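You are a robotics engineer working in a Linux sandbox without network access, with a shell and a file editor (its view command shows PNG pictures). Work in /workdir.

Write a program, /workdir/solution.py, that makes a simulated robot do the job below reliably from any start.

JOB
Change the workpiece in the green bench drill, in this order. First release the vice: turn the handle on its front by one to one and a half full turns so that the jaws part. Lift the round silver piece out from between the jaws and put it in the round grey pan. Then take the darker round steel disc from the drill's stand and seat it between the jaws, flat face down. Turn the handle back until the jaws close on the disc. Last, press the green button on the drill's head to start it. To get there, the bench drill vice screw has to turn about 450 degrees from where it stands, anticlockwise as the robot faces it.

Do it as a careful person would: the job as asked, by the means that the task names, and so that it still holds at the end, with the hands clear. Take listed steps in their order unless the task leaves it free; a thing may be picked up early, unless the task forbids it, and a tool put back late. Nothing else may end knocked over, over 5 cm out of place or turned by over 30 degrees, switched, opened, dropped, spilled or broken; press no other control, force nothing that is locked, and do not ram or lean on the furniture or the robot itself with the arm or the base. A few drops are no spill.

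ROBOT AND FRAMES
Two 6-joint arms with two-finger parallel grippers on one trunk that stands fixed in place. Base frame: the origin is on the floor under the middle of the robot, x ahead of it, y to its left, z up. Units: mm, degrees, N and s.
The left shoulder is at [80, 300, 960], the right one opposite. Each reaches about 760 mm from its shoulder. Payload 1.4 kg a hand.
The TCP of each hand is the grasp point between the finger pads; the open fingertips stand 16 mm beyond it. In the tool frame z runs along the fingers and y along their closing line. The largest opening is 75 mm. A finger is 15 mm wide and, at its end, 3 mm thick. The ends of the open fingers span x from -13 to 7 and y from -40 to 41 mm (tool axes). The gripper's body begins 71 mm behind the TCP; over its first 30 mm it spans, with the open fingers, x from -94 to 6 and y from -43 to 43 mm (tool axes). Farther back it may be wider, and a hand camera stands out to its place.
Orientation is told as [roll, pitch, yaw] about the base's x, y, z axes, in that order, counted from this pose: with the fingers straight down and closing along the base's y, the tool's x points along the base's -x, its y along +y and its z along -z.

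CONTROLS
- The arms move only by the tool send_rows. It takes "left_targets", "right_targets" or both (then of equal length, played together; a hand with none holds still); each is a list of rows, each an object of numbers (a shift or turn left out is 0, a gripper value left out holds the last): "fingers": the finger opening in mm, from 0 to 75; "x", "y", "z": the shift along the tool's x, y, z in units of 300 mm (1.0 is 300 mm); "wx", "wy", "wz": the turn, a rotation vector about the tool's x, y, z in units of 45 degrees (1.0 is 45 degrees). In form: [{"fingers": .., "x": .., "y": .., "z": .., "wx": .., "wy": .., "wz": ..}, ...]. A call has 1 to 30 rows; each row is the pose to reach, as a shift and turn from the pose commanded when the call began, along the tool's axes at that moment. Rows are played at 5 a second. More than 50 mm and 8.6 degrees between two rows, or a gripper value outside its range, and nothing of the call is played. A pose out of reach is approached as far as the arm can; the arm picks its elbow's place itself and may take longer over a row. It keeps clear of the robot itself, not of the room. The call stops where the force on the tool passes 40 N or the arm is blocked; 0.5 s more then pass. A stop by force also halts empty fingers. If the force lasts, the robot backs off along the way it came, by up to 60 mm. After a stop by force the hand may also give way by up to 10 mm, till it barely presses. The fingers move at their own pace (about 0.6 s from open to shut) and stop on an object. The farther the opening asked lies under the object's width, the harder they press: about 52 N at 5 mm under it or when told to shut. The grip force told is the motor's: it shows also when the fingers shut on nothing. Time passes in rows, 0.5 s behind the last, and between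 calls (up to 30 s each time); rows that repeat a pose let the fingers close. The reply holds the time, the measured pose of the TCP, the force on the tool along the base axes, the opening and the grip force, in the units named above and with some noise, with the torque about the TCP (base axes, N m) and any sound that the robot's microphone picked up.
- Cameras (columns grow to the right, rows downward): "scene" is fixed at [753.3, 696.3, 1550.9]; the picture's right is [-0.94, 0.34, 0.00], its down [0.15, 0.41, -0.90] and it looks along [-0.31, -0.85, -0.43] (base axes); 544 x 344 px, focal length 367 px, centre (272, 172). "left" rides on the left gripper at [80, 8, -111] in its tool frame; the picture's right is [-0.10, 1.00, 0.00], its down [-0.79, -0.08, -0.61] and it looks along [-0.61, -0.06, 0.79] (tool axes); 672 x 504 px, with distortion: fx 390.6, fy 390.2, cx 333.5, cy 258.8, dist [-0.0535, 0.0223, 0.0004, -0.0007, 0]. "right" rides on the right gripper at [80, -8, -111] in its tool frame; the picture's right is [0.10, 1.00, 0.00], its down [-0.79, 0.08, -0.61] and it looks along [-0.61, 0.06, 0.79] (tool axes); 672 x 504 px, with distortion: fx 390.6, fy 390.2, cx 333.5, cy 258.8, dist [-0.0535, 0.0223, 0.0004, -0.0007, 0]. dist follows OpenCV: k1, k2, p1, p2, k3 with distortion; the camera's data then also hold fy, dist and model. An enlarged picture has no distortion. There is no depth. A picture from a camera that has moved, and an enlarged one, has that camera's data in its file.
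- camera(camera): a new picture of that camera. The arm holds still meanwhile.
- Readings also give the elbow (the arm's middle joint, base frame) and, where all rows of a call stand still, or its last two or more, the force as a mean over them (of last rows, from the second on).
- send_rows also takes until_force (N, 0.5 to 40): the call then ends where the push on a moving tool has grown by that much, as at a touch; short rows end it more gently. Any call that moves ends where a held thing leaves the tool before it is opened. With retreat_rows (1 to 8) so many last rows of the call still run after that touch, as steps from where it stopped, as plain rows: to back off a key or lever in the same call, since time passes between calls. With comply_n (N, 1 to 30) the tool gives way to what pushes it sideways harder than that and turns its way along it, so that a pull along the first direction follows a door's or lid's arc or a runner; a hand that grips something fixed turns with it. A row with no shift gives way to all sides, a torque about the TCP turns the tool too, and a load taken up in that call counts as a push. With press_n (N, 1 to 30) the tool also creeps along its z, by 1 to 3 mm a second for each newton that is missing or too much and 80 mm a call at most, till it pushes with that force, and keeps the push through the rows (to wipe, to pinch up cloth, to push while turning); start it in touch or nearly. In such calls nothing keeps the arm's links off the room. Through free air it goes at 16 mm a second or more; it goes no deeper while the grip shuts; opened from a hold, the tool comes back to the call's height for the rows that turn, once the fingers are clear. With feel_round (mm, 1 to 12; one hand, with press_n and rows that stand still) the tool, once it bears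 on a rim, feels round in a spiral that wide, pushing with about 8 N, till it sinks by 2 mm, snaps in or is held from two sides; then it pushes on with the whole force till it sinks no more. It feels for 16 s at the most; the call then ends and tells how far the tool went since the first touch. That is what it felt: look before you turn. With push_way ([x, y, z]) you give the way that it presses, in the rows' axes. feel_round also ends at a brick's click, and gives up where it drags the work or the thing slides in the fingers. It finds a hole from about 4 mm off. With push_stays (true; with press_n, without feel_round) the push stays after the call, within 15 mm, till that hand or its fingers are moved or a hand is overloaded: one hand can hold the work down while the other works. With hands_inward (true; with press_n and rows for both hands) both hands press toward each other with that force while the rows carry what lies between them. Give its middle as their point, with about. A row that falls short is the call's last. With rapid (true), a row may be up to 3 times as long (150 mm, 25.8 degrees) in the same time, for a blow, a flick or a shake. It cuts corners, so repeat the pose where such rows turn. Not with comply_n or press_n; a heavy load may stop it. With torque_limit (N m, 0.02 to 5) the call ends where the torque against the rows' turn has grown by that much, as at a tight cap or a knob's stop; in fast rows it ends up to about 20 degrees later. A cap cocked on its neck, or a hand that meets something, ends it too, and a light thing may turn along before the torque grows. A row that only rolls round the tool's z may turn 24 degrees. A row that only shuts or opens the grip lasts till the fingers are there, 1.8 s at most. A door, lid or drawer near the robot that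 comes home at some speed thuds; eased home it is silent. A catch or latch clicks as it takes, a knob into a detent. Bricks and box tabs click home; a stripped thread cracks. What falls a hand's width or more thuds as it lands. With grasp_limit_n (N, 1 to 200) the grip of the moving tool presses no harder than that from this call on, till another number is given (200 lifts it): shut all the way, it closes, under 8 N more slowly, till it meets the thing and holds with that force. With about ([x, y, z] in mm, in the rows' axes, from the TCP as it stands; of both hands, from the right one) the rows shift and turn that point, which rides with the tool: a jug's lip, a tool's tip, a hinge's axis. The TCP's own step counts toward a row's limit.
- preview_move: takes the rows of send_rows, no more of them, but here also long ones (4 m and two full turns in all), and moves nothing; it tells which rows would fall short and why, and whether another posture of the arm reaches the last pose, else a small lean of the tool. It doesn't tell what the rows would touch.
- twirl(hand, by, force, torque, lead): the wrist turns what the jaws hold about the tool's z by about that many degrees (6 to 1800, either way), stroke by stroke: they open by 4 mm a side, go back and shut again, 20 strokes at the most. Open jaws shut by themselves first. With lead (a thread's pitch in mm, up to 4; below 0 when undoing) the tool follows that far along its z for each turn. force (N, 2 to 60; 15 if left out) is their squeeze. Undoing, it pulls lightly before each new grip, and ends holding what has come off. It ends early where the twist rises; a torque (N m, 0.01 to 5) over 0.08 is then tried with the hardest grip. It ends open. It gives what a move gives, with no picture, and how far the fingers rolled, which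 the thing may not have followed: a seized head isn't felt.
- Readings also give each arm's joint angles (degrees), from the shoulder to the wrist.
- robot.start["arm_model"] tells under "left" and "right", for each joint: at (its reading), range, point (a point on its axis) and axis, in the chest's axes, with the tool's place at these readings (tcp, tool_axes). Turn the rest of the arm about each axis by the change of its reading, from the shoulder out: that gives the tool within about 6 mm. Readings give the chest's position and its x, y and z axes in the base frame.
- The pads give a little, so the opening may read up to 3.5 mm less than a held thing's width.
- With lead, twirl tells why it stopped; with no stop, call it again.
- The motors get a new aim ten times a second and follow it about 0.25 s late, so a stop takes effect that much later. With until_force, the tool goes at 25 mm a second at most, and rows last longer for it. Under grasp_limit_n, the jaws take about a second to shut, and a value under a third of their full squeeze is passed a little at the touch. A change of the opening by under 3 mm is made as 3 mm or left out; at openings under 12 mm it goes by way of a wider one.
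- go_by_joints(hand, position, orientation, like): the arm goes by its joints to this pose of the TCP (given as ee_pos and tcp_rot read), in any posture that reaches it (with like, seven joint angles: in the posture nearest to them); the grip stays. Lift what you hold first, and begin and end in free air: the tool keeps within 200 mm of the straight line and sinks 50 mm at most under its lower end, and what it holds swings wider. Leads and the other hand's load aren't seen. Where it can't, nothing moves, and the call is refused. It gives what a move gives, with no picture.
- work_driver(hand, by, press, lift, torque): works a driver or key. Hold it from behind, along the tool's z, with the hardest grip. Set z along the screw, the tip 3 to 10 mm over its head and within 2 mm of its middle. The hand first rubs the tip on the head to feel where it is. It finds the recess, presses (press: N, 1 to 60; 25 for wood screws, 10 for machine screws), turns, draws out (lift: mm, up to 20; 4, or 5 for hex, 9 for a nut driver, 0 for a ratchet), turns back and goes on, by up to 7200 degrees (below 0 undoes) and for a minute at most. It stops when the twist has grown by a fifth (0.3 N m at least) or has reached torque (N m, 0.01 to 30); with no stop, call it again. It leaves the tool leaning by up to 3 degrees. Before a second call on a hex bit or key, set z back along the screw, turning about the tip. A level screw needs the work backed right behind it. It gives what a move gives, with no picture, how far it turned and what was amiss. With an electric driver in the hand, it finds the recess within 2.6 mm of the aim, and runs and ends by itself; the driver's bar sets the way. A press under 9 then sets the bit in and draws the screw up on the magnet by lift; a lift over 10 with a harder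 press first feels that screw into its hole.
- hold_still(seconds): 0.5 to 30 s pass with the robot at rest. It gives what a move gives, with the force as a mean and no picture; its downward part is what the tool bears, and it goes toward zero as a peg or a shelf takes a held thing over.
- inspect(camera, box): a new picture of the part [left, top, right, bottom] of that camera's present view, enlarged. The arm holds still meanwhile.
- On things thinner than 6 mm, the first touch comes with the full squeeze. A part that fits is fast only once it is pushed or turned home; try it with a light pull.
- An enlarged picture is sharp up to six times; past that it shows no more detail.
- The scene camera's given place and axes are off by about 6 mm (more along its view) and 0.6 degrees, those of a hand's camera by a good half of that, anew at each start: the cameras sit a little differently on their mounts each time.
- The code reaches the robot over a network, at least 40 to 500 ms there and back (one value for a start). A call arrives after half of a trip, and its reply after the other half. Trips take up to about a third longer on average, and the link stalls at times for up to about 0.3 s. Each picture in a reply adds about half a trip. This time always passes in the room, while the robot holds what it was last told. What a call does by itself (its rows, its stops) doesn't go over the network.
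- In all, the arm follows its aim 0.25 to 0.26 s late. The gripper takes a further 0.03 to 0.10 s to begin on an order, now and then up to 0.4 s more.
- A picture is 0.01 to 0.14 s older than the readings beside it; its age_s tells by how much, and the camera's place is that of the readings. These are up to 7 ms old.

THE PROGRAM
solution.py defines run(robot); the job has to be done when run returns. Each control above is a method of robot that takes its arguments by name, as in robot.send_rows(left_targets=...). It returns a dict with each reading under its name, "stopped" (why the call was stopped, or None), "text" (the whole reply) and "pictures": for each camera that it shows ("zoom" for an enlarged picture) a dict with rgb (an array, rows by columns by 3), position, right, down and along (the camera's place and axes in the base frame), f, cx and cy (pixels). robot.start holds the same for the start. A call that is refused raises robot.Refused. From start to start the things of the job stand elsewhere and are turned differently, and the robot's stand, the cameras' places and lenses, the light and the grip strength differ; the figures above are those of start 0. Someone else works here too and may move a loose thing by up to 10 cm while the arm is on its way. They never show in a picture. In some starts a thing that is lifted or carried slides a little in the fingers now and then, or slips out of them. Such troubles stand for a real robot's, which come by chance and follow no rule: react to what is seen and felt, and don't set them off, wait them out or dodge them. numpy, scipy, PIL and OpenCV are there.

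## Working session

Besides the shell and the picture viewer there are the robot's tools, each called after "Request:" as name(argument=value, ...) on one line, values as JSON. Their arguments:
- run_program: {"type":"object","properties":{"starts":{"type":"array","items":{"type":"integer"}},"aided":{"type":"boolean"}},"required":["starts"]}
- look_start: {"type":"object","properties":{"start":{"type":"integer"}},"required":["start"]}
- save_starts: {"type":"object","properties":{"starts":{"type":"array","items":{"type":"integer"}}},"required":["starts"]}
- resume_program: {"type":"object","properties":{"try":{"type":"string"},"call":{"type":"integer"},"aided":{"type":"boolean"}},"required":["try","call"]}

Start 0 reads:
t: 0.0
left_ee_pos: [397.7, 297.8, 885.0]
left_tcp_rot: [-0.3, -0.2, -0.6]
left_contact_force: [0.0, 0.0, 0.9]
left_torque: [-0.02, 0.01, -0.02]
left_gripper_width: 75.0
left_grip_force: 0.1
left_joint angles: [0.3, 26.7, 0.0, 93.3, 59.9, 89.7, -0.2]
left_elbow: [199.1, 298.8, 1195.9]
right_ee_pos: [396.6, -298.9, 883.9]
right_tcp_rot: [-0.1, 0.1, 0.6]
right_contact_force: [-0.4, 0.4, 0.3]
right_torque: [0.01, -0.01, 0.02]
right_gripper_width: 75.0
right_grip_force: 0.1
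right_joint angles: [0.3, 26.8, 0.0, 93.4, 59.9, 90.1, -0.3]
right_elbow: [198.9, -298.9, 1195.8]
chest position: [0.0, -0.1, 959.9]
chest axes: [[1.0, 0.0, 0.0], [0.0, 1.0, 0.0], [0.0, 0.0, 1.0]]
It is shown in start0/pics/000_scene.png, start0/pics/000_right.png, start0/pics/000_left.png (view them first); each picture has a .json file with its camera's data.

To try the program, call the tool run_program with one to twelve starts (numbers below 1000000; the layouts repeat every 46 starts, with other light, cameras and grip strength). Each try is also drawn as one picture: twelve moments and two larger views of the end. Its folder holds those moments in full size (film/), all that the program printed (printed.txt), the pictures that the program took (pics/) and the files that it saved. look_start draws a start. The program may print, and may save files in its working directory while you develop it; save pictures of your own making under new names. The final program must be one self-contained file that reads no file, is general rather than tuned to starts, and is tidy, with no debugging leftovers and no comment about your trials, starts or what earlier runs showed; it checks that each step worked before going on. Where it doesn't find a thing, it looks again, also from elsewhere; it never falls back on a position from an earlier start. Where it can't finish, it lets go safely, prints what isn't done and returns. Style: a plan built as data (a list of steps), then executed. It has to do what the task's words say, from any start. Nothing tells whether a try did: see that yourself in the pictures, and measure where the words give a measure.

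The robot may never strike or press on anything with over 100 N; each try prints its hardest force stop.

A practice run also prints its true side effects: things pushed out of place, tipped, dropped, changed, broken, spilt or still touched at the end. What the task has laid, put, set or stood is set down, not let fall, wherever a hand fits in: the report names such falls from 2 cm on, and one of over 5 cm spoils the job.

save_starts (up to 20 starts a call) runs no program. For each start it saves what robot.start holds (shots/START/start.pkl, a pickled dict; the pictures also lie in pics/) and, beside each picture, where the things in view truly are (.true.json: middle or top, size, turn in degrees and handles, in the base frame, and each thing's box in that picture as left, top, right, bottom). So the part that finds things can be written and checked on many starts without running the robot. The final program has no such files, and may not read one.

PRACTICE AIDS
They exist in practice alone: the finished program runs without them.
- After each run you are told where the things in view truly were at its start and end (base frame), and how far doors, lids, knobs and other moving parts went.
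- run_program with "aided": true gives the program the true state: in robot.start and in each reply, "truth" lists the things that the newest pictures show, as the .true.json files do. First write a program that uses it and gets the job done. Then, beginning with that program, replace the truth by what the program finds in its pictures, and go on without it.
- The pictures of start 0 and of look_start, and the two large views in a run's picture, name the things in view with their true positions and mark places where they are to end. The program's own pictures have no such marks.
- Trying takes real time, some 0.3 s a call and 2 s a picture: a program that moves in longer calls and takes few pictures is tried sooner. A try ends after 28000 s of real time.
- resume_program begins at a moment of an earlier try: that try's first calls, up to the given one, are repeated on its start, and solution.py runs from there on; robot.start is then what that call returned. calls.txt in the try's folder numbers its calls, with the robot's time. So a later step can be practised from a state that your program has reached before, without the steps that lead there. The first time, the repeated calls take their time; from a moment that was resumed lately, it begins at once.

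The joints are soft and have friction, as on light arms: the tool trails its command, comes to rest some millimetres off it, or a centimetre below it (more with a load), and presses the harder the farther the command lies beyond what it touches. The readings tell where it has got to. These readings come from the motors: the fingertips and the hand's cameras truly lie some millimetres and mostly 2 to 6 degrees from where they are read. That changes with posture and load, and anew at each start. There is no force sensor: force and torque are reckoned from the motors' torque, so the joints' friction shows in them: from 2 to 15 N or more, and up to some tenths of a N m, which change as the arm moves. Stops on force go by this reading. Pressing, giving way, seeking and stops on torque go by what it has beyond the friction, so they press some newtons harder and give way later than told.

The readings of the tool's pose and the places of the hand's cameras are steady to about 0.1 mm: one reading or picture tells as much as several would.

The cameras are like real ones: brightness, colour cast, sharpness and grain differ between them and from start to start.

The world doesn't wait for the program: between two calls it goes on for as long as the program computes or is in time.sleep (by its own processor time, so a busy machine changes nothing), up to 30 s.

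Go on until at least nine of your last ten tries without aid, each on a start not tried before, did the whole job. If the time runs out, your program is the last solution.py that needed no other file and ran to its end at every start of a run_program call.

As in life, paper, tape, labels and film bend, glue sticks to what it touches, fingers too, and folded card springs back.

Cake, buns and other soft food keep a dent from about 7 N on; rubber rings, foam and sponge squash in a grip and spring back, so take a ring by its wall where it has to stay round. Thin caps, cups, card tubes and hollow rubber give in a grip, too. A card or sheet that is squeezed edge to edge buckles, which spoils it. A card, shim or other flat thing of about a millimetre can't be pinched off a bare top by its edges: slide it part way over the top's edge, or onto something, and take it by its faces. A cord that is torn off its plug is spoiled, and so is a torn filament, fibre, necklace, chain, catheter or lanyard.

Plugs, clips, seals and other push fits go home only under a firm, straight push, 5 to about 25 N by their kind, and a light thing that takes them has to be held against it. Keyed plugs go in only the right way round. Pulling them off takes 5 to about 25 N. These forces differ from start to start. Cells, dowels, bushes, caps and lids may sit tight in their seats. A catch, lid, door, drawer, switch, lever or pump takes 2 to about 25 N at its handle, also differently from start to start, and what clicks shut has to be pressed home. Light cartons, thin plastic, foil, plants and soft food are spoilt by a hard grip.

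```bash
cd /workdir; ls -laR . | head -50; cat start0/pics/*.json; nproc; free -g; python3 -c "import cv2, numpy, scipy; print(cv2.__version__, numpy.__version__, scipy.__version__)"
```

```text
.:
total 16
drwxr-xr-x  4 agent agent 4096 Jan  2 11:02 .
drwxr-xr-x 22 root  root  4096 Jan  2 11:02 ..
drwxr-xr-x  2 agent agent 4096 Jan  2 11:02 pics
drwxr-xr-x  3 agent agent 4096 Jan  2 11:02 start0

./pics:
total 8
drwxr-xr-x 2 agent agent 4096 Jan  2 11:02 .
drwxr-xr-x 4 agent agent 4096 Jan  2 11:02 ..

./start0:
total 12
drwxr-xr-x 3 agent agent 4096 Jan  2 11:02 .
drwxr-xr-x 4 agent agent 4096 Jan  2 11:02 ..
drwxr-xr-x 2 agent agent 4096 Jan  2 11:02 pics

./start0/pics:
total 1104
drwxr-xr-x 2 agent agent   4096 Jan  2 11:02 .
drwxr-xr-x 3 agent agent   4096 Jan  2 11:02 ..
-rw-r--r-- 1 agent agent    274 Jan  1  1970 000_left.json
-rw-r--r-- 1 agent agent 458029 Jan  1  1970 000_left.png
-rw-r--r-- 1 agent agent    274 Jan  1  1970 000_right.json
-rw-r--r-- 1 agent agent 352577 Jan  1  1970 000_right.png
-rw-r--r-- 1 agent agent    193 Jan  1  1970 000_scene.json
-rw-r--r-- 1 agent agent 294067 Jan  1  1970 000_scene.png
{"position": [316.9, 306.6, 996.0], "right": [0.1086, 0.994, -0.0047], "down": [0.7843, -0.0828, 0.6148], "along": [0.6107, -0.0704, -0.7887], "f": 390.6, "cx": 333.5, "cy": 258.8, "fy": 390.2, "dist": [-0.0535, 0.0223, 0.0004, -0.0007, 0], "model": "radial", "age_s": 0.02}{"position": [315.9, -308.0, 994.9], "right": [-0.1058, 0.9944, -0.0013], "down": [0.7872, 0.0845, 0.611], "along": [0.6077, 0.0636, -0.7916], "f": 390.6, "cx": 333.5, "cy": 258.8, "fy": 390.2, "dist": [-0.0535, 0.0223, 0.0004, -0.0007, 0], "model": "radial", "age_s": 0.04}{"position": [753.3, 696.3, 1550.9], "right": [-0.94, 0.3412, 0.0], "down": [0.1473, 0.406, -0.9019], "along":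 [-0.3077, -0.8478, -0.4319], "f": 366.7, "cx": 272.0, "cy": 172.0, "age_s": 0.031}2
               total        used        free      shared  buff/cache   available
Mem:               3           0           3           0           0           3
Swap:              0           0           0
4.12.0 2.3.5 1.16.1
```

View /workdir/start0/pics/000_scene.png

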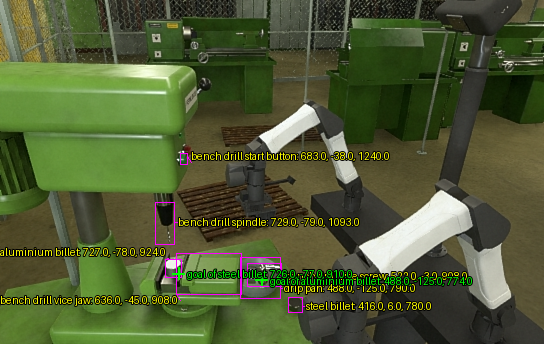

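View /workdir/start0/pics/000_right.png

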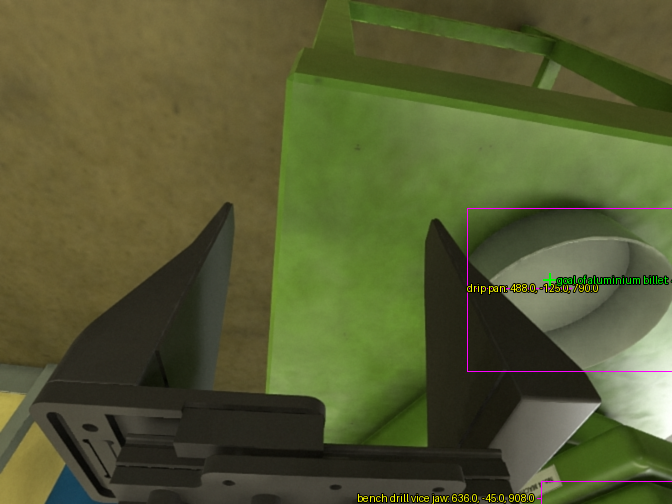

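View /workdir/start0/pics/000_left.png

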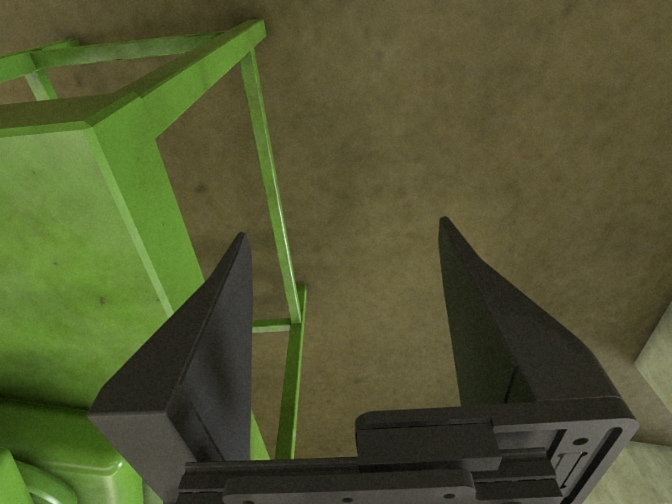

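Request:
save_starts(starts=[0,1,2,3,4,5,6,7,8,9,10,11,12,13,14,15,16,17,18,19])

```text
shots/0: start.pkl, pics/000_scene.true.json, pics/000_right.true.json, pics/000_left.true.json
shots/1: start.pkl, pics/000_scene.true.json, pics/000_right.true.json, pics/000_left.true.json
shots/2: start.pkl, pics/000_scene.true.json, pics/000_right.true.json, pics/000_left.true.json
shots/3: start.pkl, pics/000_scene.true.json, pics/000_right.true.json, pics/000_left.true.json
shots/4: start.pkl, pics/000_scene.true.json, pics/000_right.true.json, pics/000_left.true.json
shots/5: start.pkl, pics/000_scene.true.json, pics/000_right.true.json, pics/000_left.true.json
shots/6: start.pkl, pics/000_scene.true.json, pics/000_right.true.json, pics/000_left.true.json
shots/7: start.pkl, pics/000_scene.true.json, pics/000_right.true.json, pics/000_left.true.json
shots/8: start.pkl, pics/000_scene.true.json, pics/000_right.true.json, pics/000_left.true.json
shots/9: start.pkl, pics/000_scene.true.json, pics/000_right.true.json, pics/000_left.true.json
shots/10: start.pkl, pics/000_scene.true.json, pics/000_right.true.json, pics/000_left.true.json
shots/11: start.pkl, pics/000_scene.true.json, pics/000_right.true.json, pics/000_left.true.json
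shots/12: start.pkl, pics/000_scene.true.json, pics/000_right.true.json, pics/000_left.true.json
shots/13: start.pkl, pics/000_scene.true.json, pics/000_right.true.json, pics/000_left.true.json
shots/14: start.pkl, pics/000_scene.true.json, pics/000_right.true.json, pics/000_left.true.json
shots/15: start.pkl, pics/000_scene.true.json, pics/000_right.true.json, pics/000_left.true.json
shots/16: start.pkl, pics/000_scene.true.json, pics/000_right.true.json, pics/000_left.true.json
shots/17: start.pkl, pics/000_scene.true.json, pics/000_right.true.json, pics/000_left.true.json
shots/18: start.pkl, pics/000_scene.true.json, pics/000_right.true.json, pics/000_left.true.json
shots/19: start.pkl, pics/000_scene.true.json, pics/000_right.true.json, pics/000_left.true.json
```

Request:
look_start(start=1)

```text
t: 0.0
left_ee_pos: [398.7, 297.3, 885.4]
left_tcp_rot: [-0.3, -0.4, -0.6]
left_contact_force: [-0.5, -0.5, -0.1]
left_torque: [-0.01, 0.0, 0.01]
left_gripper_width: 75.0
left_grip_force: 0.1
left_joint angles: [0.3, 26.7, 0.0, 93.2, 59.7, 89.7, -0.3]
left_elbow: [199.0, 298.8, 1196.0]
right_ee_pos: [397.1, -298.2, 884.2]
right_tcp_rot: [0.1, -0.1, 0.5]
right_contact_force: [-0.6, 0.3, 0.9]
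right_torque: [0.05, -0.01, 0.02]
right_gripper_width: 75.0
right_grip_force: 0.0
right_joint angles: [0.3, 26.8, 0.0, 93.4, 59.8, 89.9, -0.3]
right_elbow: [198.8, -299.0, 1195.9]
chest position: [-0.2, -0.0, 960.0]
chest axes: [[1.0, 0.0, 0.0], [0.0, 1.0, 0.0], [0.0, 0.0, 1.0]]
pictures: runs/002_start1/pics/000_scene.png, runs/002_start1/pics/000_right.png, runs/002_start1/pics/000_left.png
```

Request:
save_starts(starts=[20,21,22,23,24,25,26,27,28,29,30,31,32,33,34,35,36,37,38,39])

```text
shots/20: start.pkl, pics/000_scene.true.json, pics/000_right.true.json, pics/000_left.true.json
shots/21: start.pkl, pics/000_scene.true.json, pics/000_right.true.json, pics/000_left.true.json
shots/22: start.pkl, pics/000_scene.true.json, pics/000_right.true.json, pics/000_left.true.json
shots/23: start.pkl, pics/000_scene.true.json, pics/000_right.true.json, pics/000_left.true.json
shots/24: start.pkl, pics/000_scene.true.json, pics/000_right.true.json, pics/000_left.true.json
shots/25: start.pkl, pics/000_scene.true.json, pics/000_right.true.json, pics/000_left.true.json
shots/26: start.pkl, pics/000_scene.true.json, pics/000_right.true.json, pics/000_left.true.json
shots/27: start.pkl, pics/000_scene.true.json, pics/000_right.true.json, pics/000_left.true.json
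shots/28: start.pkl, pics/000_scene.true.json, pics/000_right.true.json, pics/000_left.true.json
shots/29: start.pkl, pics/000_scene.true.json, pics/000_right.true.json, pics/000_left.true.json
shots/30: start.pkl, pics/000_scene.true.json, pics/000_right.true.json, pics/000_left.true.json
shots/31: start.pkl, pics/000_scene.true.json, pics/000_right.true.json, pics/000_left.true.json
shots/32: start.pkl, pics/000_scene.true.json, pics/000_right.true.json, pics/000_left.true.json
shots/33: start.pkl, pics/000_scene.true.json, pics/000_right.true.json, pics/000_left.true.json
shots/34: start.pkl, pics/000_scene.true.json, pics/000_right.true.json, pics/000_left.true.json
shots/35: start.pkl, pics/000_scene.true.json, pics/000_right.true.json, pics/000_left.true.json
shots/36: start.pkl, pics/000_scene.true.json, pics/000_right.true.json, pics/000_left.true.json
shots/37: start.pkl, pics/000_scene.true.json, pics/000_right.true.json, pics/000_left.true.json
shots/38: start.pkl, pics/000_scene.true.json, pics/000_right.true.json, pics/000_left.true.json
shots/39: start.pkl, pics/000_scene.true.json, pics/000_right.true.json, pics/000_left.true.json
```

```bash
cd /workdir; cat shots/0/pics/*.true.json; echo; python3 -c "
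import pickle
d=pickle.load(open('shots/0/start.pkl','rb'))
for k,v in d.items():
    if k=='pictures':
        for c,p in v.items(): print(c,{a:(b if a!='rgb' else b.shape) for a,b in p.items()})
    else: print(k,repr(v))
"; ls -R runs shots/0
```

```text
{"time_s": 0.0, "things": [{"name": "bench drill vice screw", "centre": [522.0, -3.0, 908.0], "handles": [[489.0, 22.0, 941.0]], "moves": "turns", "axis": [0.94, -0.34, 0.0], "pivot": [511.0, 1.0, 906.0], "now": 450.0, "shut_open": [-2700.0, 4095.0]}, {"name": "aluminium billet", "centre": [727.0, -78.0, 924.0], "size": [40.0, 40.0, 29.0], "yaw": -180.0, "tilt": 0, "foot_top_z": [910.0, 939.0]}, {"name": "drip pan", "top": [488.0, -125.0, 774.0], "size": [93.0, 93.0], "yaw": -108.0}, {"name": "steel billet", "centre": [416.0, 6.0, 780.0], "size": [40.0, 40.0, 20.0], "yaw": -53.0, "tilt": 0, "foot_top_z": [770.0, 790.0]}, {"name": "bench drill vice", "top": [726.0, -77.0, 910.0], "size": [82.0, 48.0], "yaw": -110.0}, {"name": "bench drill start button", "centre": [683.0, -38.0, 1240.0], "handles": [[677.0, -36.0, 1240.0]], "moves": "slides", "axis": [0.94, -0.34, 0.0], "now": -0.0, "shut_open": [0.0, 4.0]}, {"name": "drip pan", "centre": [488.0, -125.0, 790.0], "size": [140.0, 136.0, 40.0], "yaw": -108.0, "tilt": 0, "foot_top_z": [770.0, 810.0]}, {"name": "bench drill vice jaw", "centre": [636.0, -45.0, 908.0], "moves": "slides", "axis": [0.94, -0.34, 0.0], "now": 5.0, "shut_open": [-30.0, 46.0]}, {"name": "bench drill spindle", "centre": [729.0, -79.0, 1093.0], "moves": "turns", "axis": [0.0, 0.0, -1.0], "pivot": [729.0, -79.0, 1070.0], "now": 0.0, "shut_open": [0.0, 360.0]}]}{"time_s": 0.0, "things": [{"name": "bench drill vice screw", "centre": [522.0, -3.0, 908.0], "handles": [[489.0, 22.0, 941.0]], "moves": "turns",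 "axis": [0.94, -0.34, 0.0], "pivot": [511.0, 1.0, 906.0], "now": 450.0, "shut_open": [-2700.0, 4095.0]}, {"name": "aluminium billet", "centre": [727.0, -78.0, 924.0], "size": [40.0, 40.0, 29.0], "yaw": -180.0, "tilt": 0, "foot_top_z": [910.0, 939.0]}, {"name": "drip pan", "top": [488.0, -125.0, 774.0], "size": [93.0, 93.0], "yaw": -108.0}, {"name": "steel billet", "centre": [416.0, 6.0, 780.0], "size": [40.0, 40.0, 20.0], "yaw": -53.0, "tilt": 0, "foot_top_z": [770.0, 790.0]}, {"name": "bench drill vice", "top": [726.0, -77.0, 910.0], "size": [82.0, 48.0], "yaw": -110.0}, {"name": "bench drill start button", "centre": [683.0, -38.0, 1240.0], "handles": [[677.0, -36.0, 1240.0]], "moves": "slides", "axis": [0.94, -0.34, 0.0], "now": -0.0, "shut_open": [0.0, 4.0]}, {"name": "drip pan", "centre": [488.0, -125.0, 790.0], "size": [140.0, 136.0, 40.0], "yaw": -108.0, "tilt": 0, "foot_top_z": [770.0, 810.0], "box": [467, 208, 676, 371]}, {"name": "bench drill vice jaw", "centre": [636.0, -45.0, 908.0], "moves": "slides", "axis": [0.94, -0.34, 0.0], "now": 5.0, "shut_open": [-30.0, 46.0], "box": [541, 481, 679, 520]}, {"name": "bench drill spindle", "centre": [729.0, -79.0, 1093.0], "moves": "turns", "axis": [0.0, 0.0, -1.0], "pivot": [729.0, -79.0, 1070.0], "now": 0.0, "shut_open": [0.0, 360.0]}]}{"time_s": 0.0, "things": [{"name": "bench drill vice screw", "centre": [522.0, -3.0, 908.0], "handles": [[489.0, 22.0, 941.0]], "moves": "turns", "axis": [0.94, -0.34, 0.0], "pivot": [511.0, 1.0, 906.0], "now": 450.0, "shut_open": [-2700.0, 4095.0], "box": [247, 263, 281, 286]}, {"name": "aluminium billet", "centre": [727.0, -78.0, 924.0], "size": [40.0, 40.0, 29.0], "yaw": -180.0, "tilt": 0, "foot_top_z": [910.0, 939.0], "box": [165, 259, 181, 277]}, {"name": "drip pan", "top": [488.0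, -125.0, 774.0], "size": [93.0, 93.0], "yaw": -108.0}, {"name": "steel billet", "centre": [416.0, 6.0, 780.0], "size": [40.0, 40.0, 20.0], "yaw": -53.0, "tilt": 0, "foot_top_z": [770.0, 790.0], "box": [288, 297, 302, 312]}, {"name": "bench drill vice", "top": [726.0, -77.0, 910.0], "size": [82.0, 48.0], "yaw": -110.0}, {"name": "bench drill start button", "centre": [683.0, -38.0, 1240.0], "handles": [[677.0, -36.0, 1240.0]], "moves": "slides", "axis": [0.94, -0.34, 0.0], "now": -0.0, "shut_open": [0.0, 4.0], "box": [180, 153, 187, 164]}, {"name": "drip pan", "centre": [488.0, -125.0, 790.0], "size": [140.0, 136.0, 40.0], "yaw": -108.0, "tilt": 0, "foot_top_z": [770.0, 810.0], "box": [240, 257, 280, 298]}, {"name": "bench drill vice jaw", "centre": [636.0, -45.0, 908.0], "moves": "slides", "axis": [0.94, -0.34, 0.0], "now": 5.0, "shut_open": [-30.0, 46.0], "box": [176, 253, 241, 294]}, {"name": "bench drill spindle", "centre": [729.0, -79.0, 1093.0], "moves": "turns", "axis": [0.0, 0.0, -1.0], "pivot": [729.0, -79.0, 1070.0], "now": 0.0, "shut_open": [0.0, 360.0], "box": [155, 202, 174, 244]}]}
stopped None
text 't: 0.0\nleft_ee_pos: [397.7, 297.8, 885.0]\nleft_tcp_rot: [-0.3, -0.2, -0.6]\nleft_contact_force: [0.0, 0.0, 0.9]\nleft_torque: [-0.02, 0.01, -0.02]\nleft_gripper_width: 75.0\nleft_grip_force: 0.1\nleft_joint angles: [0.3, 26.7, 0.0, 93.3, 59.9, 89.7, -0.2]\nleft_elbow: [199.1, 298.8, 1195.9]\nright_ee_pos: [396.6, -298.9, 883.9]\nright_tcp_rot: [-0.1, 0.1, 0.6]\nright_contact_force: [-0.4, 0.4, 0.3]\nright_torque: [0.01, -0.01, 0.02]\nright_gripper_width: 75.0\nright_grip_force: 0.1\nright_joint angles: [0.3, 26.8, 0.0, 93.4, 59.9, 90.1, -0.3]\nright_elbow: [198.9, -298.9, 1195.8]\nchest position: [0.0, -0.1, 959.9]\nchest axes: [[1.0, 0.0, 0.0], [0.0, 1.0, 0.0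], [0.0, 0.0, 1.0]]'
t 0.0
left_ee_pos [397.7, 297.8, 885.0]
left_tcp_rot [-0.3, -0.2, -0.6]
left_contact_force [0.0, 0.0, 0.9]
left_torque [-0.02, 0.01, -0.02]
left_gripper_width 75.0
left_grip_force 0.1
left_joint angles [0.3, 26.7, 0.0, 93.3, 59.9, 89.7, -0.2]
left_elbow [199.1, 298.8, 1195.9]
right_ee_pos [396.6, -298.9, 883.9]
right_tcp_rot [-0.1, 0.1, 0.6]
right_contact_force [-0.4, 0.4, 0.3]
right_torque [0.01, -0.01, 0.02]
right_gripper_width 75.0
right_grip_force 0.1
right_joint angles [0.3, 26.8, 0.0, 93.4, 59.9, 90.1, -0.3]
right_elbow [198.9, -298.9, 1195.8]
chest position [0.0, -0.1, 959.9]
chest axes [[1.0, 0.0, 0.0], [0.0, 1.0, 0.0], [0.0, 0.0, 1.0]]
scene {'position': array([ 753.3,  696.3, 1550.9]), 'right': array([-0.94  ,  0.3412,  0.    ]), 'down': array([ 0.1473,  0.406 , -0.9019]), 'along': array([-0.3077, -0.8478, -0.4319]), 'f': 366.7, 'cx': 272.0, 'cy': 172.0, 'age_s': 0.031, 'rgb': (344, 544, 3)}
right {'position': array([ 315.9, -308. ,  994.9]), 'right': array([-0.1058,  0.9944, -0.0013]), 'down': array([0.7872, 0.0845, 0.611 ]), 'along': array([ 0.6077,  0.0636, -0.7916]), 'f': 390.6, 'cx': 333.5, 'cy': 258.8, 'fy': 390.2, 'dist': array([-0.0535,  0.0223,  0.0004, -0.0007,  0.    ]), 'model': 'radial', 'age_s': 0.04, 'rgb': (504, 672, 3)}
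left {'position': array([316.9, 306.6, 996. ]), 'right': array([ 0.1086,  0.994 , -0.0047]), 'down': array([ 0.7843, -0.0828,  0.6148]), 'along': array([ 0.6107, -0.0704, -0.7887]), 'f': 390.6, 'cx': 333.5, 'cy': 258.8, 'fy': 390.2, 'dist': array([-0.0535,  0.0223,  0.0004, -0.0007,  0.    ]), 'model': 'radial', 'age_s': 0.02, 'rgb': (504, 672, 3)}
arm_model {'left': {'at': [0.31, 26.7, 0.0, 93.27, 59.86, 89.73, -0.25], 'range': [[-148.0, 173.0], [-88.0, 118.0], [0.0, 0.0], [2.0, 175.0], [-88.0, 88.0], [2.0, 178.0], [-118.0, 118.0]], 'point': [[60.0, 300.0, -40.9], [80.0, 299.9, 0.0], [80.0, 299.9, 0.0], [198.6, 299.2, 235.9], [440.8, 297.9, 165.4], [480.5, 297.7, 91.6], [441.2, 297.8, 56.1]], 'axis': [[0.0, 0.0, -1.0], [0.0054, 1.0, 0.0], [0.0, 0.0, 0.0], [0.0054, 1.0, 0.0], [0.0054, 1.0, 0.0], [1.0, -0.0054, 0.003], [-0.003, 0.0048, 1.0]], 'slides': [False, False, False, False, False, False, False], 'tcp': [397.5, 297.6, -75.0], 'tool_axes': [[-1.0, 0.0097, -0.003], [0.0097, 0.9999, -0.0047], [0.003, -0.0048, -1.0]]}, 'right': {'at': [0.26, 26.81, 0.0, 93.4, 59.85, 90.09, -0.29], 'range': [[-148.0, 173.0], [-88.0, 118.0], [0.0, 0.0], [2.0, 175.0], [-88.0, 88.0], [2.0, 178.0], [-118.0, 118.0]], 'point': [[60.0, -300.0, -40.9], [80.0, -299.9, 0.0], [80.0, -299.9, 0.0], [199.1, -299.3, 235.6], [441.0, -298.2, 164.2], [480.4, -298.1, 90.2], [440.9, -298.3, 54.9]], 'axis': [[0.0, 0.0, 1.0], [-0.0046, 1.0, 0.0], [0.0, 0.0, 0.0], [-0.0046, 1.0, 0.0], [-0.0046, 1.0, 0.0], [-1.0, -0.0046, 0.001], [-0.001, -0.0015, -1.0]], 'slides': [False, False, False, False, False, False, False], 'tcp': [396.7, -298.9, -76.1], 'tool_axes': [[-1.0, -0.0097, 0.0011], [-0.0097, 1.0, -0.0015], [-0.001, -0.0015, -1.0]]}}
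runs:
002_start1

runs/002_start1:
pics

runs/002_start1/pics:
000_left.json
000_left.png
000_right.json
000_right.png
000_scene.json
000_scene.png

shots/0:
pics
start.pkl

shots/0/pics:
000_left.json
000_left.png
000_left.true.json
000_right.json
000_right.png
000_right.true.json
000_scene.json
000_scene.png
000_scene.true.json
```

View /workdir/runs/002_start1/pics/000_scene.png

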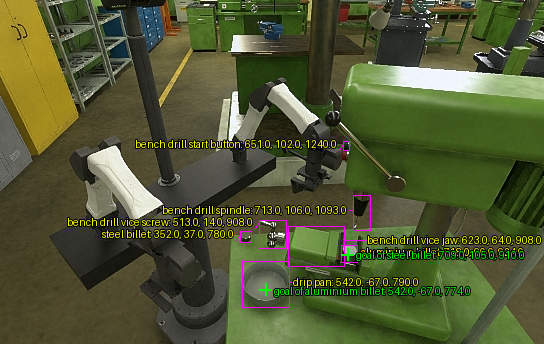

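Request:
save_starts(starts=[40,41,42,43,44,45,46,47,48,49,92,93])

```text
shots/40: start.pkl, pics/000_scene.true.json, pics/000_right.true.json, pics/000_left.true.json
shots/41: start.pkl, pics/000_scene.true.json, pics/000_right.true.json, pics/000_left.true.json
shots/42: start.pkl, pics/000_scene.true.json, pics/000_right.true.json, pics/000_left.true.json
shots/43: start.pkl, pics/000_scene.true.json, pics/000_right.true.json, pics/000_left.true.json
shots/44: start.pkl, pics/000_scene.true.json, pics/000_right.true.json, pics/000_left.true.json
shots/45: start.pkl, pics/000_scene.true.json, pics/000_right.true.json, pics/000_left.true.json
shots/46: start.pkl, pics/000_scene.true.json, pics/000_right.true.json, pics/000_left.true.json
shots/47: start.pkl, pics/000_scene.true.json, pics/000_right.true.json, pics/000_left.true.json
shots/48: start.pkl, pics/000_scene.true.json, pics/000_right.true.json, pics/000_left.true.json
shots/49: start.pkl, pics/000_scene.true.json, pics/000_right.true.json, pics/000_left.true.json
shots/92: start.pkl, pics/000_scene.true.json, pics/000_right.true.json, pics/000_left.true.json
shots/93: start.pkl, pics/000_scene.true.json, pics/000_right.true.json, pics/000_left.true.json
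```

```bash
cd /workdir; mkdir -p tools; cat > tools/tab.py <<'E'
import json,pickle,numpy as np,os
for s in sorted(int(x) for x in os.listdir('shots')):
    d=pickle.load(open(f'shots/{s}/start.pkl','rb'))
    T=json.load(open(f'shots/{s}/pics/000_scene.true.json'))['things']
    g=lambda n,k:[t for t in T if t['name']==n and k in t]
    def f(n,k):
        r=g(n,k); return r[0][k] if r else None
    sc=d['pictures']['scene']
    I=lambda v:None if v is None else [int(x) for x in v]
    print(s,'cam',I(sc['position']),int(sc['f']),'piv',I(f('bench drill vice screw','pivot')),'h',I(f('bench drill vice screw','handles')[0]) if f('bench drill vice screw','handles') else None,f('bench drill vice screw','now'),'vy',[t['yaw'] for t in T if t['name']=='bench drill vice'],'al',I(f('aluminium billet','centre')),I(f('aluminium billet','size')),'st',I(f('steel billet','centre')),I(f('steel billet','size')),'pan',I(f('drip pan','centre')),I([t['size'] for t in T if t['name']=='drip pan' and 'centre' in t][0]) if g('drip pan','centre') else None,'btn',I(f('bench drill start button','centre')), set(t['name'] for t in T)-{'bench drill vice screw','aluminium billet','drip pan','steel billet','bench drill vice','bench drill start button','bench drill vice jaw','bench drill spindle'} or '')
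E
python3 tools/tab.py
```

```text
0 cam [753, 696, 1550] 366 piv [511, 1, 906] h [489, 22, 941] 450.0 vy [-110.0] al [727, -78, 924] [40, 40, 29] st [416, 6, 780] [40, 40, 20] pan [488, -125, 790] [140, 136, 40] btn [683, -38, 1240] 
1 cam [931, -489, 1606] 305 piv [502, 8, 906] h [472, 8, 941] 450.0 vy [-65.0] al [718, 90, 924] [40, 40, 29] st [352, 37, 780] [40, 40, 20] pan [542, -67, 790] [140, 136, 40] btn [651, 102, 1240] 
2 cam [790, 518, 1714] 397 piv [461, 1, 906] h [439, 22, 941] 450.0 vy [-110.0] al [677, -78, 924] [40, 40, 29] st [399, 78, 780] [40, 40, 20] pan [406, -127, 790] [140, 136, 40] btn [633, -38, 1240] 
3 cam [779, 505, 1735] 359 piv [511, 1, 906] h [489, 22, 941] 450.0 vy [-110.0] al [727, -78, 924] [40, 40, 29] st [555, 134, 780] [40, 40, 20] pan [488, -84, 790] [140, 136, 40] btn [683, -38, 1240] 
4 cam [943, 703, 1947] 472 piv [461, 1, 906] h [439, 22, 941] 450.0 vy [-110.0] al [677, -78, 924] [40, 40, 29] st [478, 90, 780] [40, 40, 20] pan [445, -68, 790] [140, 136, 40] btn [633, -38, 1240] 
5 cam [515, 553, 1752] 418 piv [461, 51, 906] h [439, 72, 941] 450.0 vy [-110.0] al [677, -28, 924] [40, 40, 29] st [463, 70, 780] [40, 40, 20] pan [472, -69, 790] [140, 136, 40] btn [633, 12, 1240] 
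6 cam [535, 497, 1813] 415 piv [511, 1, 906] h [489, 22, 941] 450.0 vy [-110.0] al [727, -78, 924] [40, 40, 29] st [441, 124, 780] [40, 40, 20] pan [510, -75, 790] [140, 136, 40] btn [683, -38, 1240] 
7 cam [623, 725, 2089] 472 piv [561, -49, 906] h [539, -28, 941] 450.0 vy [-110.0] al [777, -128, 924] [40, 40, 29] st [635, 76, 780] [40, 40, 20] pan [505, -117, 790] [140, 136, 40] btn [733, -88, 1240] 
8 cam [698, -1221, 2169] 472 piv [502, -62, 906] h [472, -63, 941] 450.0 vy [-65.0] al [711, 35, 924] [40, 40, 29] st [499, -13, 780] [40, 40, 20] pan [551, -142, 790] [140, 136, 40] btn [651, 32, 1240] 
9 cam [175, 476, 1846] 337 piv [502, -62, 906] h [472, -63, 941] 450.0 vy [-65.0] al [711, 35, 924] [40, 40, 29] st [496, 18, 780] [40, 40, 20] pan [516, -173, 790] [140, 136, 40] btn [651, 32, 1240] 
10 cam [812, -630, 1594] 301 piv [502, -62, 906] h [472, -63, 941] 450.0 vy [-65.0] al [711, 35, 924] [40, 40, 29] st [397, -73, 780] [40, 40, 20] pan [508, -143, 790] [140, 136, 40] btn [651, 32, 1240] 
11 cam [396, 625, 1767] 450 piv [502, -62, 906] h [472, -63, 941] 450.0 vy [-65.0] al [711, 35, 924] [40, 40, 29] st [505, -30, 780] [40, 40, 20] pan [563, -182, 790] [140, 136, 40] btn [651, 32, 1240] 
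12 cam [99, 489, 1801] 330 piv [502, -62, 906] h [472, -63, 941] 450.0 vy [-65.0] al [711, 35, 924] [40, 40, 29] st [393, -47, 780] [40, 40, 20] pan [513, -176, 790] [140, 136, 40] btn [651, 32, 1240] 
13 cam [887, 532, 1635] 336 piv [511, 51, 906] h [489, 72, 941] 450.0 vy [-110.0] al [727, -28, 924] [40, 40, 29] st [487, 160, 780] [40, 40, 20] pan [446, -24, 790] [140, 136, 40] btn [683, 12, 1240] 
14 cam [805, -585, 1652] 305 piv [502, 8, 906] h [472, 8, 941] 450.0 vy [-65.0] al [701, 127, 924] [40, 40, 29] st [404, -33, 780] [40, 40, 20] pan [535, -120, 790] [140, 136, 40] btn [651, 102, 1240] 
15 cam [603, 523, 1779] 400 piv [511, 51, 906] h [489, 72, 941] 450.0 vy [-110.0] al [727, -28, 924] [40, 40, 29] st [492, 156, 780] [40, 40, 20] pan [453, -68, 790] [140, 136, 40] btn [683, 12, 1240] 
16 cam [659, 474, 1826] 454 piv [561, 1, 906] h [539, 22, 941] 450.0 vy [-110.0] al [777, -78, 924] [40, 40, 29] st [486, 96, 780] [40, 40, 20] pan [490, -99, 790] [140, 136, 40] btn [733, -38, 1240] 
17 cam [716, -520, 1871] 368 piv [599, -89, 906] h [578, -111, 941] 450.0 vy [-20.0] al [678, 127, 924] [40, 40, 29] st [547, -23, 780] [40, 40, 20] pan [695, -160, 790] [140, 136, 40] btn [638, 83, 1240] {'bench drill quill'}
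18 cam [627, 488, 1781] 433 piv [461, 1, 906] h [439, 22, 941] 450.0 vy [-110.0] al [677, -78, 924] [40, 40, 29] st [384, 75, 780] [40, 40, 20] pan [427, -76, 790] [140, 136, 40] btn [633, -38, 1240] 
19 cam [694, 626, 1707] 402 piv [561, 51, 906] h [539, 72, 941] 450.0 vy [-110.0] al [777, -28, 924] [40, 40, 29] st [458, 82, 780] [40, 40, 20] pan [574, -21, 790] [140, 136, 40] btn [733, 12, 1240] 
20 cam [72, 540, 1745] 320 piv [502, -62, 906] h [472, -63, 941] 450.0 vy [-65.0] al [711, 35, 924] [40, 40, 29] st [530, 38, 780] [40, 40, 20] pan [523, -166, 790] [140, 136, 40] btn [651, 32, 1240] 
21 cam [531, 502, 1847] 462 piv [461, -49, 906] h [439, -28, 941] 450.0 vy [-110.0] al [677, -128, 924] [40, 40, 29] st [374, 43, 780] [40, 40, 20] pan [386, -169, 790] [140, 136, 40] btn [633, -88, 1240] 
22 cam [808, 627, 1605] 333 piv [511, 1, 906] h [489, 22, 941] 450.0 vy [-110.0] al [727, -78, 924] [40, 40, 29] st [464, 122, 780] [40, 40, 20] pan [514, -82, 790] [140, 136, 40] btn [683, -38, 1240] 
23 cam [238, 766, 2081] 472 piv [502, -62, 906] h [472, -63, 941] 450.0 vy [-65.0] al [711, 35, 924] [40, 40, 29] st [464, -18, 780] [40, 40, 20] pan [559, -161, 790] [140, 136, 40] btn [651, 32, 1240] 
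24 cam [766, 635, 1567] 308 piv [461, 1, 906] h [439, 22, 941] 450.0 vy [-110.0] al [677, -78, 924] [40, 40, 29] st [501, 120, 780] [40, 40, 20] pan [389, -85, 790] [140, 136, 40] btn [633, -38, 1240] 
25 cam [773, 1014, 1732] 472 piv [561, 1, 906] h [539, 22, 941] 450.0 vy [-110.0] al [777, -78, 924] [40, 40, 29] st [486, 83, 780] [40, 40, 20] pan [506, -107, 790] [140, 136, 40] btn [733, -38, 1240] 
26 cam [786, 665, 1620] 347 piv [561, 1, 906] h [539, 22, 941] 450.0 vy [-110.0] al [777, -78, 924] [40, 40, 29] st [471, 112, 780] [40, 40, 20] pan [514, -129, 790] [140, 136, 40] btn [733, -38, 1240] 
27 cam [244, -441, 1807] 364 piv [511, 51, 906] h [489, 72, 941] 450.0 vy [-110.0] al [735, -11, 924] [40, 40, 29] st [451, 172, 780] [40, 40, 20] pan [442, -41, 790] [140, 136, 40] btn [683, 12, 1240] 
28 cam [425, 639, 1686] 381 piv [511, -49, 906] h [489, -28, 941] 450.0 vy [-110.0] al [727, -128, 924] [40, 40, 29] st [546, 9, 780] [40, 40, 20] pan [422, -114, 790] [140, 136, 40] btn [683, -88, 1240] 
29 cam [480, 690, 1686] 411 piv [502, -62, 906] h [472, -63, 941] 450.0 vy [-65.0] al [711, 35, 924] [40, 40, 29] st [445, -112, 780] [40, 40, 20] pan [582, -159, 790] [140, 136, 40] btn [651, 32, 1240] 
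30 cam [595, -738, 1608] 313 piv [549, -39, 906] h [528, -61, 941] 450.0 vy [-20.0] al [628, 177, 924] [40, 40, 29] st [496, 42, 780] [40, 40, 20] pan [620, -111, 790] [140, 136, 40] btn [588, 133, 1240] {'bench drill quill'}
31 cam [472, -552, 1812] 384 piv [499, 11, 906] h [478, -11, 941] 450.0 vy [-20.0] al [578, 227, 924] [40, 40, 29] st [442, 97, 780] [40, 40, 20] pan [608, -45, 790] [140, 136, 40] btn [538, 183, 1240] {'bench drill quill', 'bench drill stop button'}
32 cam [542, 550, 1793] 413 piv [511, -49, 906] h [489, -28, 941] 450.0 vy [-110.0] al [727, -128, 924] [40, 40, 29] st [410, 55, 780] [40, 40, 20] pan [448, -136, 790] [140, 136, 40] btn [683, -88, 1240] 
33 cam [1027, -940, 1728] 420 piv [502, -62, 906] h [472, -63, 941] 450.0 vy [-65.0] al [711, 35, 924] [40, 40, 29] st [517, -35, 780] [40, 40, 20] pan [564, -177, 790] [140, 136, 40] btn None 
34 cam [1058, 403, 1619] 349 piv [511, 1, 906] h [489, 22, 941] 450.0 vy [-110.0] al [727, -78, 924] [40, 40, 29] st [392, 10, 780] [40, 40, 20] pan [520, -65, 790] [140, 136, 40] btn [683, -38, 1240] 
35 cam [720, 608, 1665] 343 piv [511, 51, 906] h [489, 72, 941] 450.0 vy [-110.0] al [727, -28, 924] [40, 40, 29] st [472, 148, 780] [40, 40, 20] pan [465, -18, 790] [140, 136, 40] btn [683, 12, 1240] 
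36 cam [648, 669, 2108] 472 piv [511, 1, 906] h [489, 22, 941] 450.0 vy [-110.0] al [727, -78, 924] [40, 40, 29] st [464, 105, 780] [40, 40, 20] pan [467, -96, 790] [140, 136, 40] btn [683, -38, 1240] 
37 cam [192, -430, 1791] 296 piv [511, 51, 906] h [489, 72, 941] 450.0 vy [-110.0] al [727, -28, 924] [40, 40, 29] st [507, 158, 780] [40, 40, 20] pan [484, -66, 790] [140, 136, 40] btn [683, 12, 1240] 
38 cam [777, 664, 1568] 352 piv [511, 1, 906] h [489, 22, 941] 450.0 vy [-110.0] al [727, -78, 924] [40, 40, 29] st [454, 44, 780] [40, 40, 20] pan [470, -94, 790] [140, 136, 40] btn [683, -38, 1240] 
39 cam [96, 440, 1747] 373 piv [574, -7, 906] h [574, 23, 941] 450.0 vy [-155.0] al [671, -216, 924] [40, 40, 29] st [615, 129, 780] [40, 40, 20] pan [527, -80, 790] [140, 136, 40] btn [668, -156, 1240] {'bench drill feed lever', 'bench drill quill', 'bench drill stop button'}
40 cam [983, 482, 1674] 383 piv [561, 1, 906] h [539, 22, 941] 450.0 vy [-110.0] al [777, -78, 924] [40, 40, 29] st [501, 11, 780] [40, 40, 20] pan [496, -119, 790] [140, 136, 40] btn [733, -38, 1240] 
41 cam [673, 579, 1711] 365 piv [511, 1, 906] h [489, 22, 941] 450.0 vy [-110.0] al [727, -78, 924] [40, 40, 29] st [457, 106, 780] [40, 40, 20] pan [452, -66, 790] [140, 136, 40] btn [683, -38, 1240] 
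42 cam [611, 759, 2057] 472 piv [461, -49, 906] h [439, -28, 941] 450.0 vy [-110.0] al [677, -128, 924] [40, 40, 29] st [510, 41, 780] [40, 40, 20] pan [441, -150, 790] [140, 136, 40] btn [633, -88, 1240] 
43 cam [1127, 1242, 1907] 472 piv [511, 1, 906] h [489, 22, 941] 450.0 vy [-110.0] al [727, -78, 924] [40, 40, 29] st [441, 16, 780] [40, 40, 20] pan [526, -103, 790] [140, 136, 40] btn None 
44 cam [590, 722, 2077] 472 piv [511, 1, 906] h [489, 22, 941] 450.0 vy [-110.0] al [727, -78, 924] [40, 40, 29] st [425, 59, 780] [40, 40, 20] pan [481, -69, 790] [140, 136, 40] btn [683, -38, 1240] 
45 cam [727, 510, 1793] 472 piv [561, 1, 906] h [539, 22, 941] 450.0 vy [-110.0] al [777, -78, 924] [40, 40, 29] st [451, 33, 780] [40, 40, 20] pan [514, -121, 790] [140, 136, 40] btn [733, -38, 1240] 
46 cam [742, 514, 1765] 462 piv [511, 1, 906] h [489, 22, 941] 450.0 vy [-110.0] al [727, -78, 924] [40, 40, 29] st [416, 6, 780] [40, 40, 20] pan [488, -125, 790] [140, 136, 40] btn [683, -38, 1240] 
47 cam [778, -560, 1652] 312 piv [502, 8, 906] h [472, 8, 941] 450.0 vy [-65.0] al [718, 90, 924] [40, 40, 29] st [352, 37, 780] [40, 40, 20] pan [542, -67, 790] [140, 136, 40] btn [651, 102, 1240] 
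48 cam [586, 545, 1775] 438 piv [461, 1, 906] h [439, 22, 941] 450.0 vy [-110.0] al [677, -78, 924] [40, 40, 29] st [399, 78, 780] [40, 40, 20] pan [406, -127, 790] [140, 136, 40] btn [633, -38, 1240] 
49 cam [526, 614, 1710] 346 piv [511, 1, 906] h [489, 22, 941] 450.0 vy [-110.0] al [727, -78, 924] [40, 40, 29] st [555, 134, 780] [40, 40, 20] pan [488, -84, 790] [140, 136, 40] btn [683, -38, 1240] 
92 cam [847, 500, 1726] 414 piv [511, 1, 906] h [489, 22, 941] 450.0 vy [-110.0] al [727, -78, 924] [40, 40, 29] st [416, 6, 780] [40, 40, 20] pan [488, -125, 790] [140, 136, 40] btn [683, -38, 1240] 
93 cam [-234, 608, 1981] 472 piv [502, 8, 906] h [472, 8, 941] 450.0 vy [-65.0] al [718, 90, 924] [40, 40, 29] st [352, 37, 780] [40, 40, 20] pan [542, -67, 790] [140, 136, 40] btn [651, 102, 1240] 
```

```bash
cd /workdir; cat > tools/mont.py <<'E'
import sys,cv2,numpy as np
def mont(files,out,cols=3,scale=1.0,labels=None):
    ims=[]
    for i,f in enumerate(files):
        im=cv2.imread(f) if isinstance(f,str) else f
        im=cv2.resize(im,None,fx=scale,fy=scale,interpolation=cv2.INTER_AREA if scale<1 else cv2.INTER_CUBIC)
        if labels: cv2.putText(im,str(labels[i]),(4,16),cv2.FONT_HERSHEY_SIMPLEX,0.55,(0,255,255),2)
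        ims.append(im)
    h=max(i.shape[0] for i in ims); w=max(i.shape[1] for i in ims)
    rows=(len(ims)+cols-1)//cols
    M=np.zeros((rows*h,cols*w,3),np.uint8)
    for k,im in enumerate(ims):
        r,c=divmod(k,cols); M[r*h:r*h+im.shape[0],c*w:c*w+im.shape[1]]=im
    cv2.imwrite(out,M)
if __name__=='__main__':
    out=sys.argv[1]; cols=int(sys.argv[2]); sc=float(sys.argv[3]); fs=sys.argv[4:]
    mont(fs,out,cols,sc,[ '/'.join(x for x in f.split('/') if x not in('pics','runs','shots'))[-34:] for f in fs])
E
mkdir -p v; python3 tools/mont.py v/a.png 3 1.0 $(for s in 0 2 7 9 12 17 27 30 31 33 39 43; do echo shots/$s/pics/000_scene.png; done)
```

```text
(no output)
```

View /workdir/v/a.png

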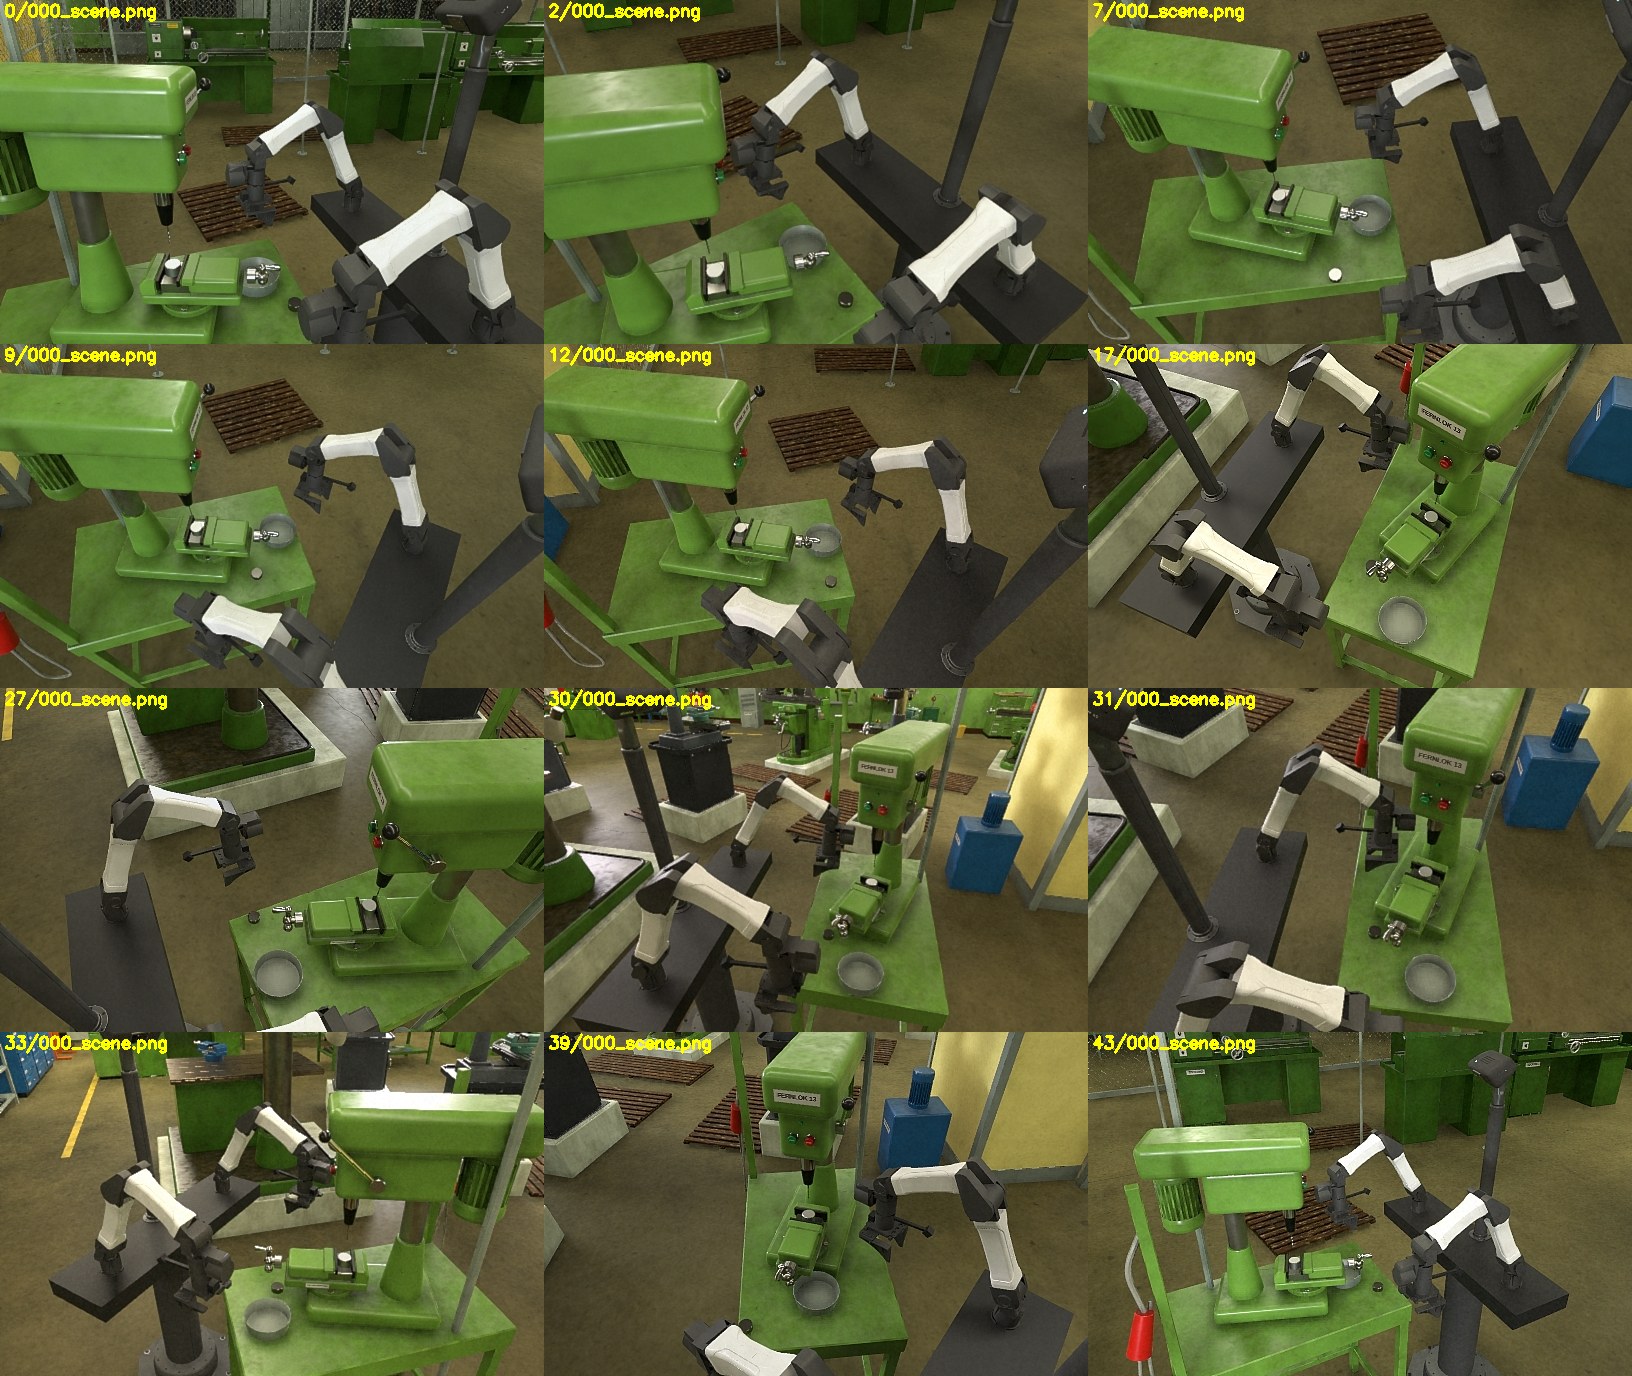

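```bash
cd /workdir; cat > solution.py <<'E'
import numpy as np, pickle
def run(robot):
    s=robot.start
    T={ (t['name']):t for t in s['truth'] if 'centre' in t}
    c=s['pictures']['scene']
    def pr(p):
        d=np.array(p)-c['position']; z=d@c['along']
        return c['cx']+c['f']*d@c['right']/z, c['cy']+c['f']*d@c['down']/z, c['f']/z
    out=[]
    for p,r in ((T['bench drill vice screw']['centre'],90),(T['aluminium billet']['centre'],100),(np.array(T['aluminium billet']['centre'])+[0,0,110],140),(T['bench drill vice jaw']['centre'],250),(T.get('bench drill start button',T['aluminium billet'])['centre'],150),(T['steel billet']['centre'],90)):
        u,v,k=pr(p); h=r*k
        box=[int(max(0,u-h)),int(max(0,v-h*.75)),int(min(544,u+h)),int(min(344,v+h*.75))]
        r=robot.inspect(camera='scene',box=box)
        print(box,{k:(v if k!='rgb' else v.shape) for k,v in r['pictures']['zoom'].items()})
        out.append(r)
    print(r['text'])
    print(r.keys())
E
```

```text
(no output)
```

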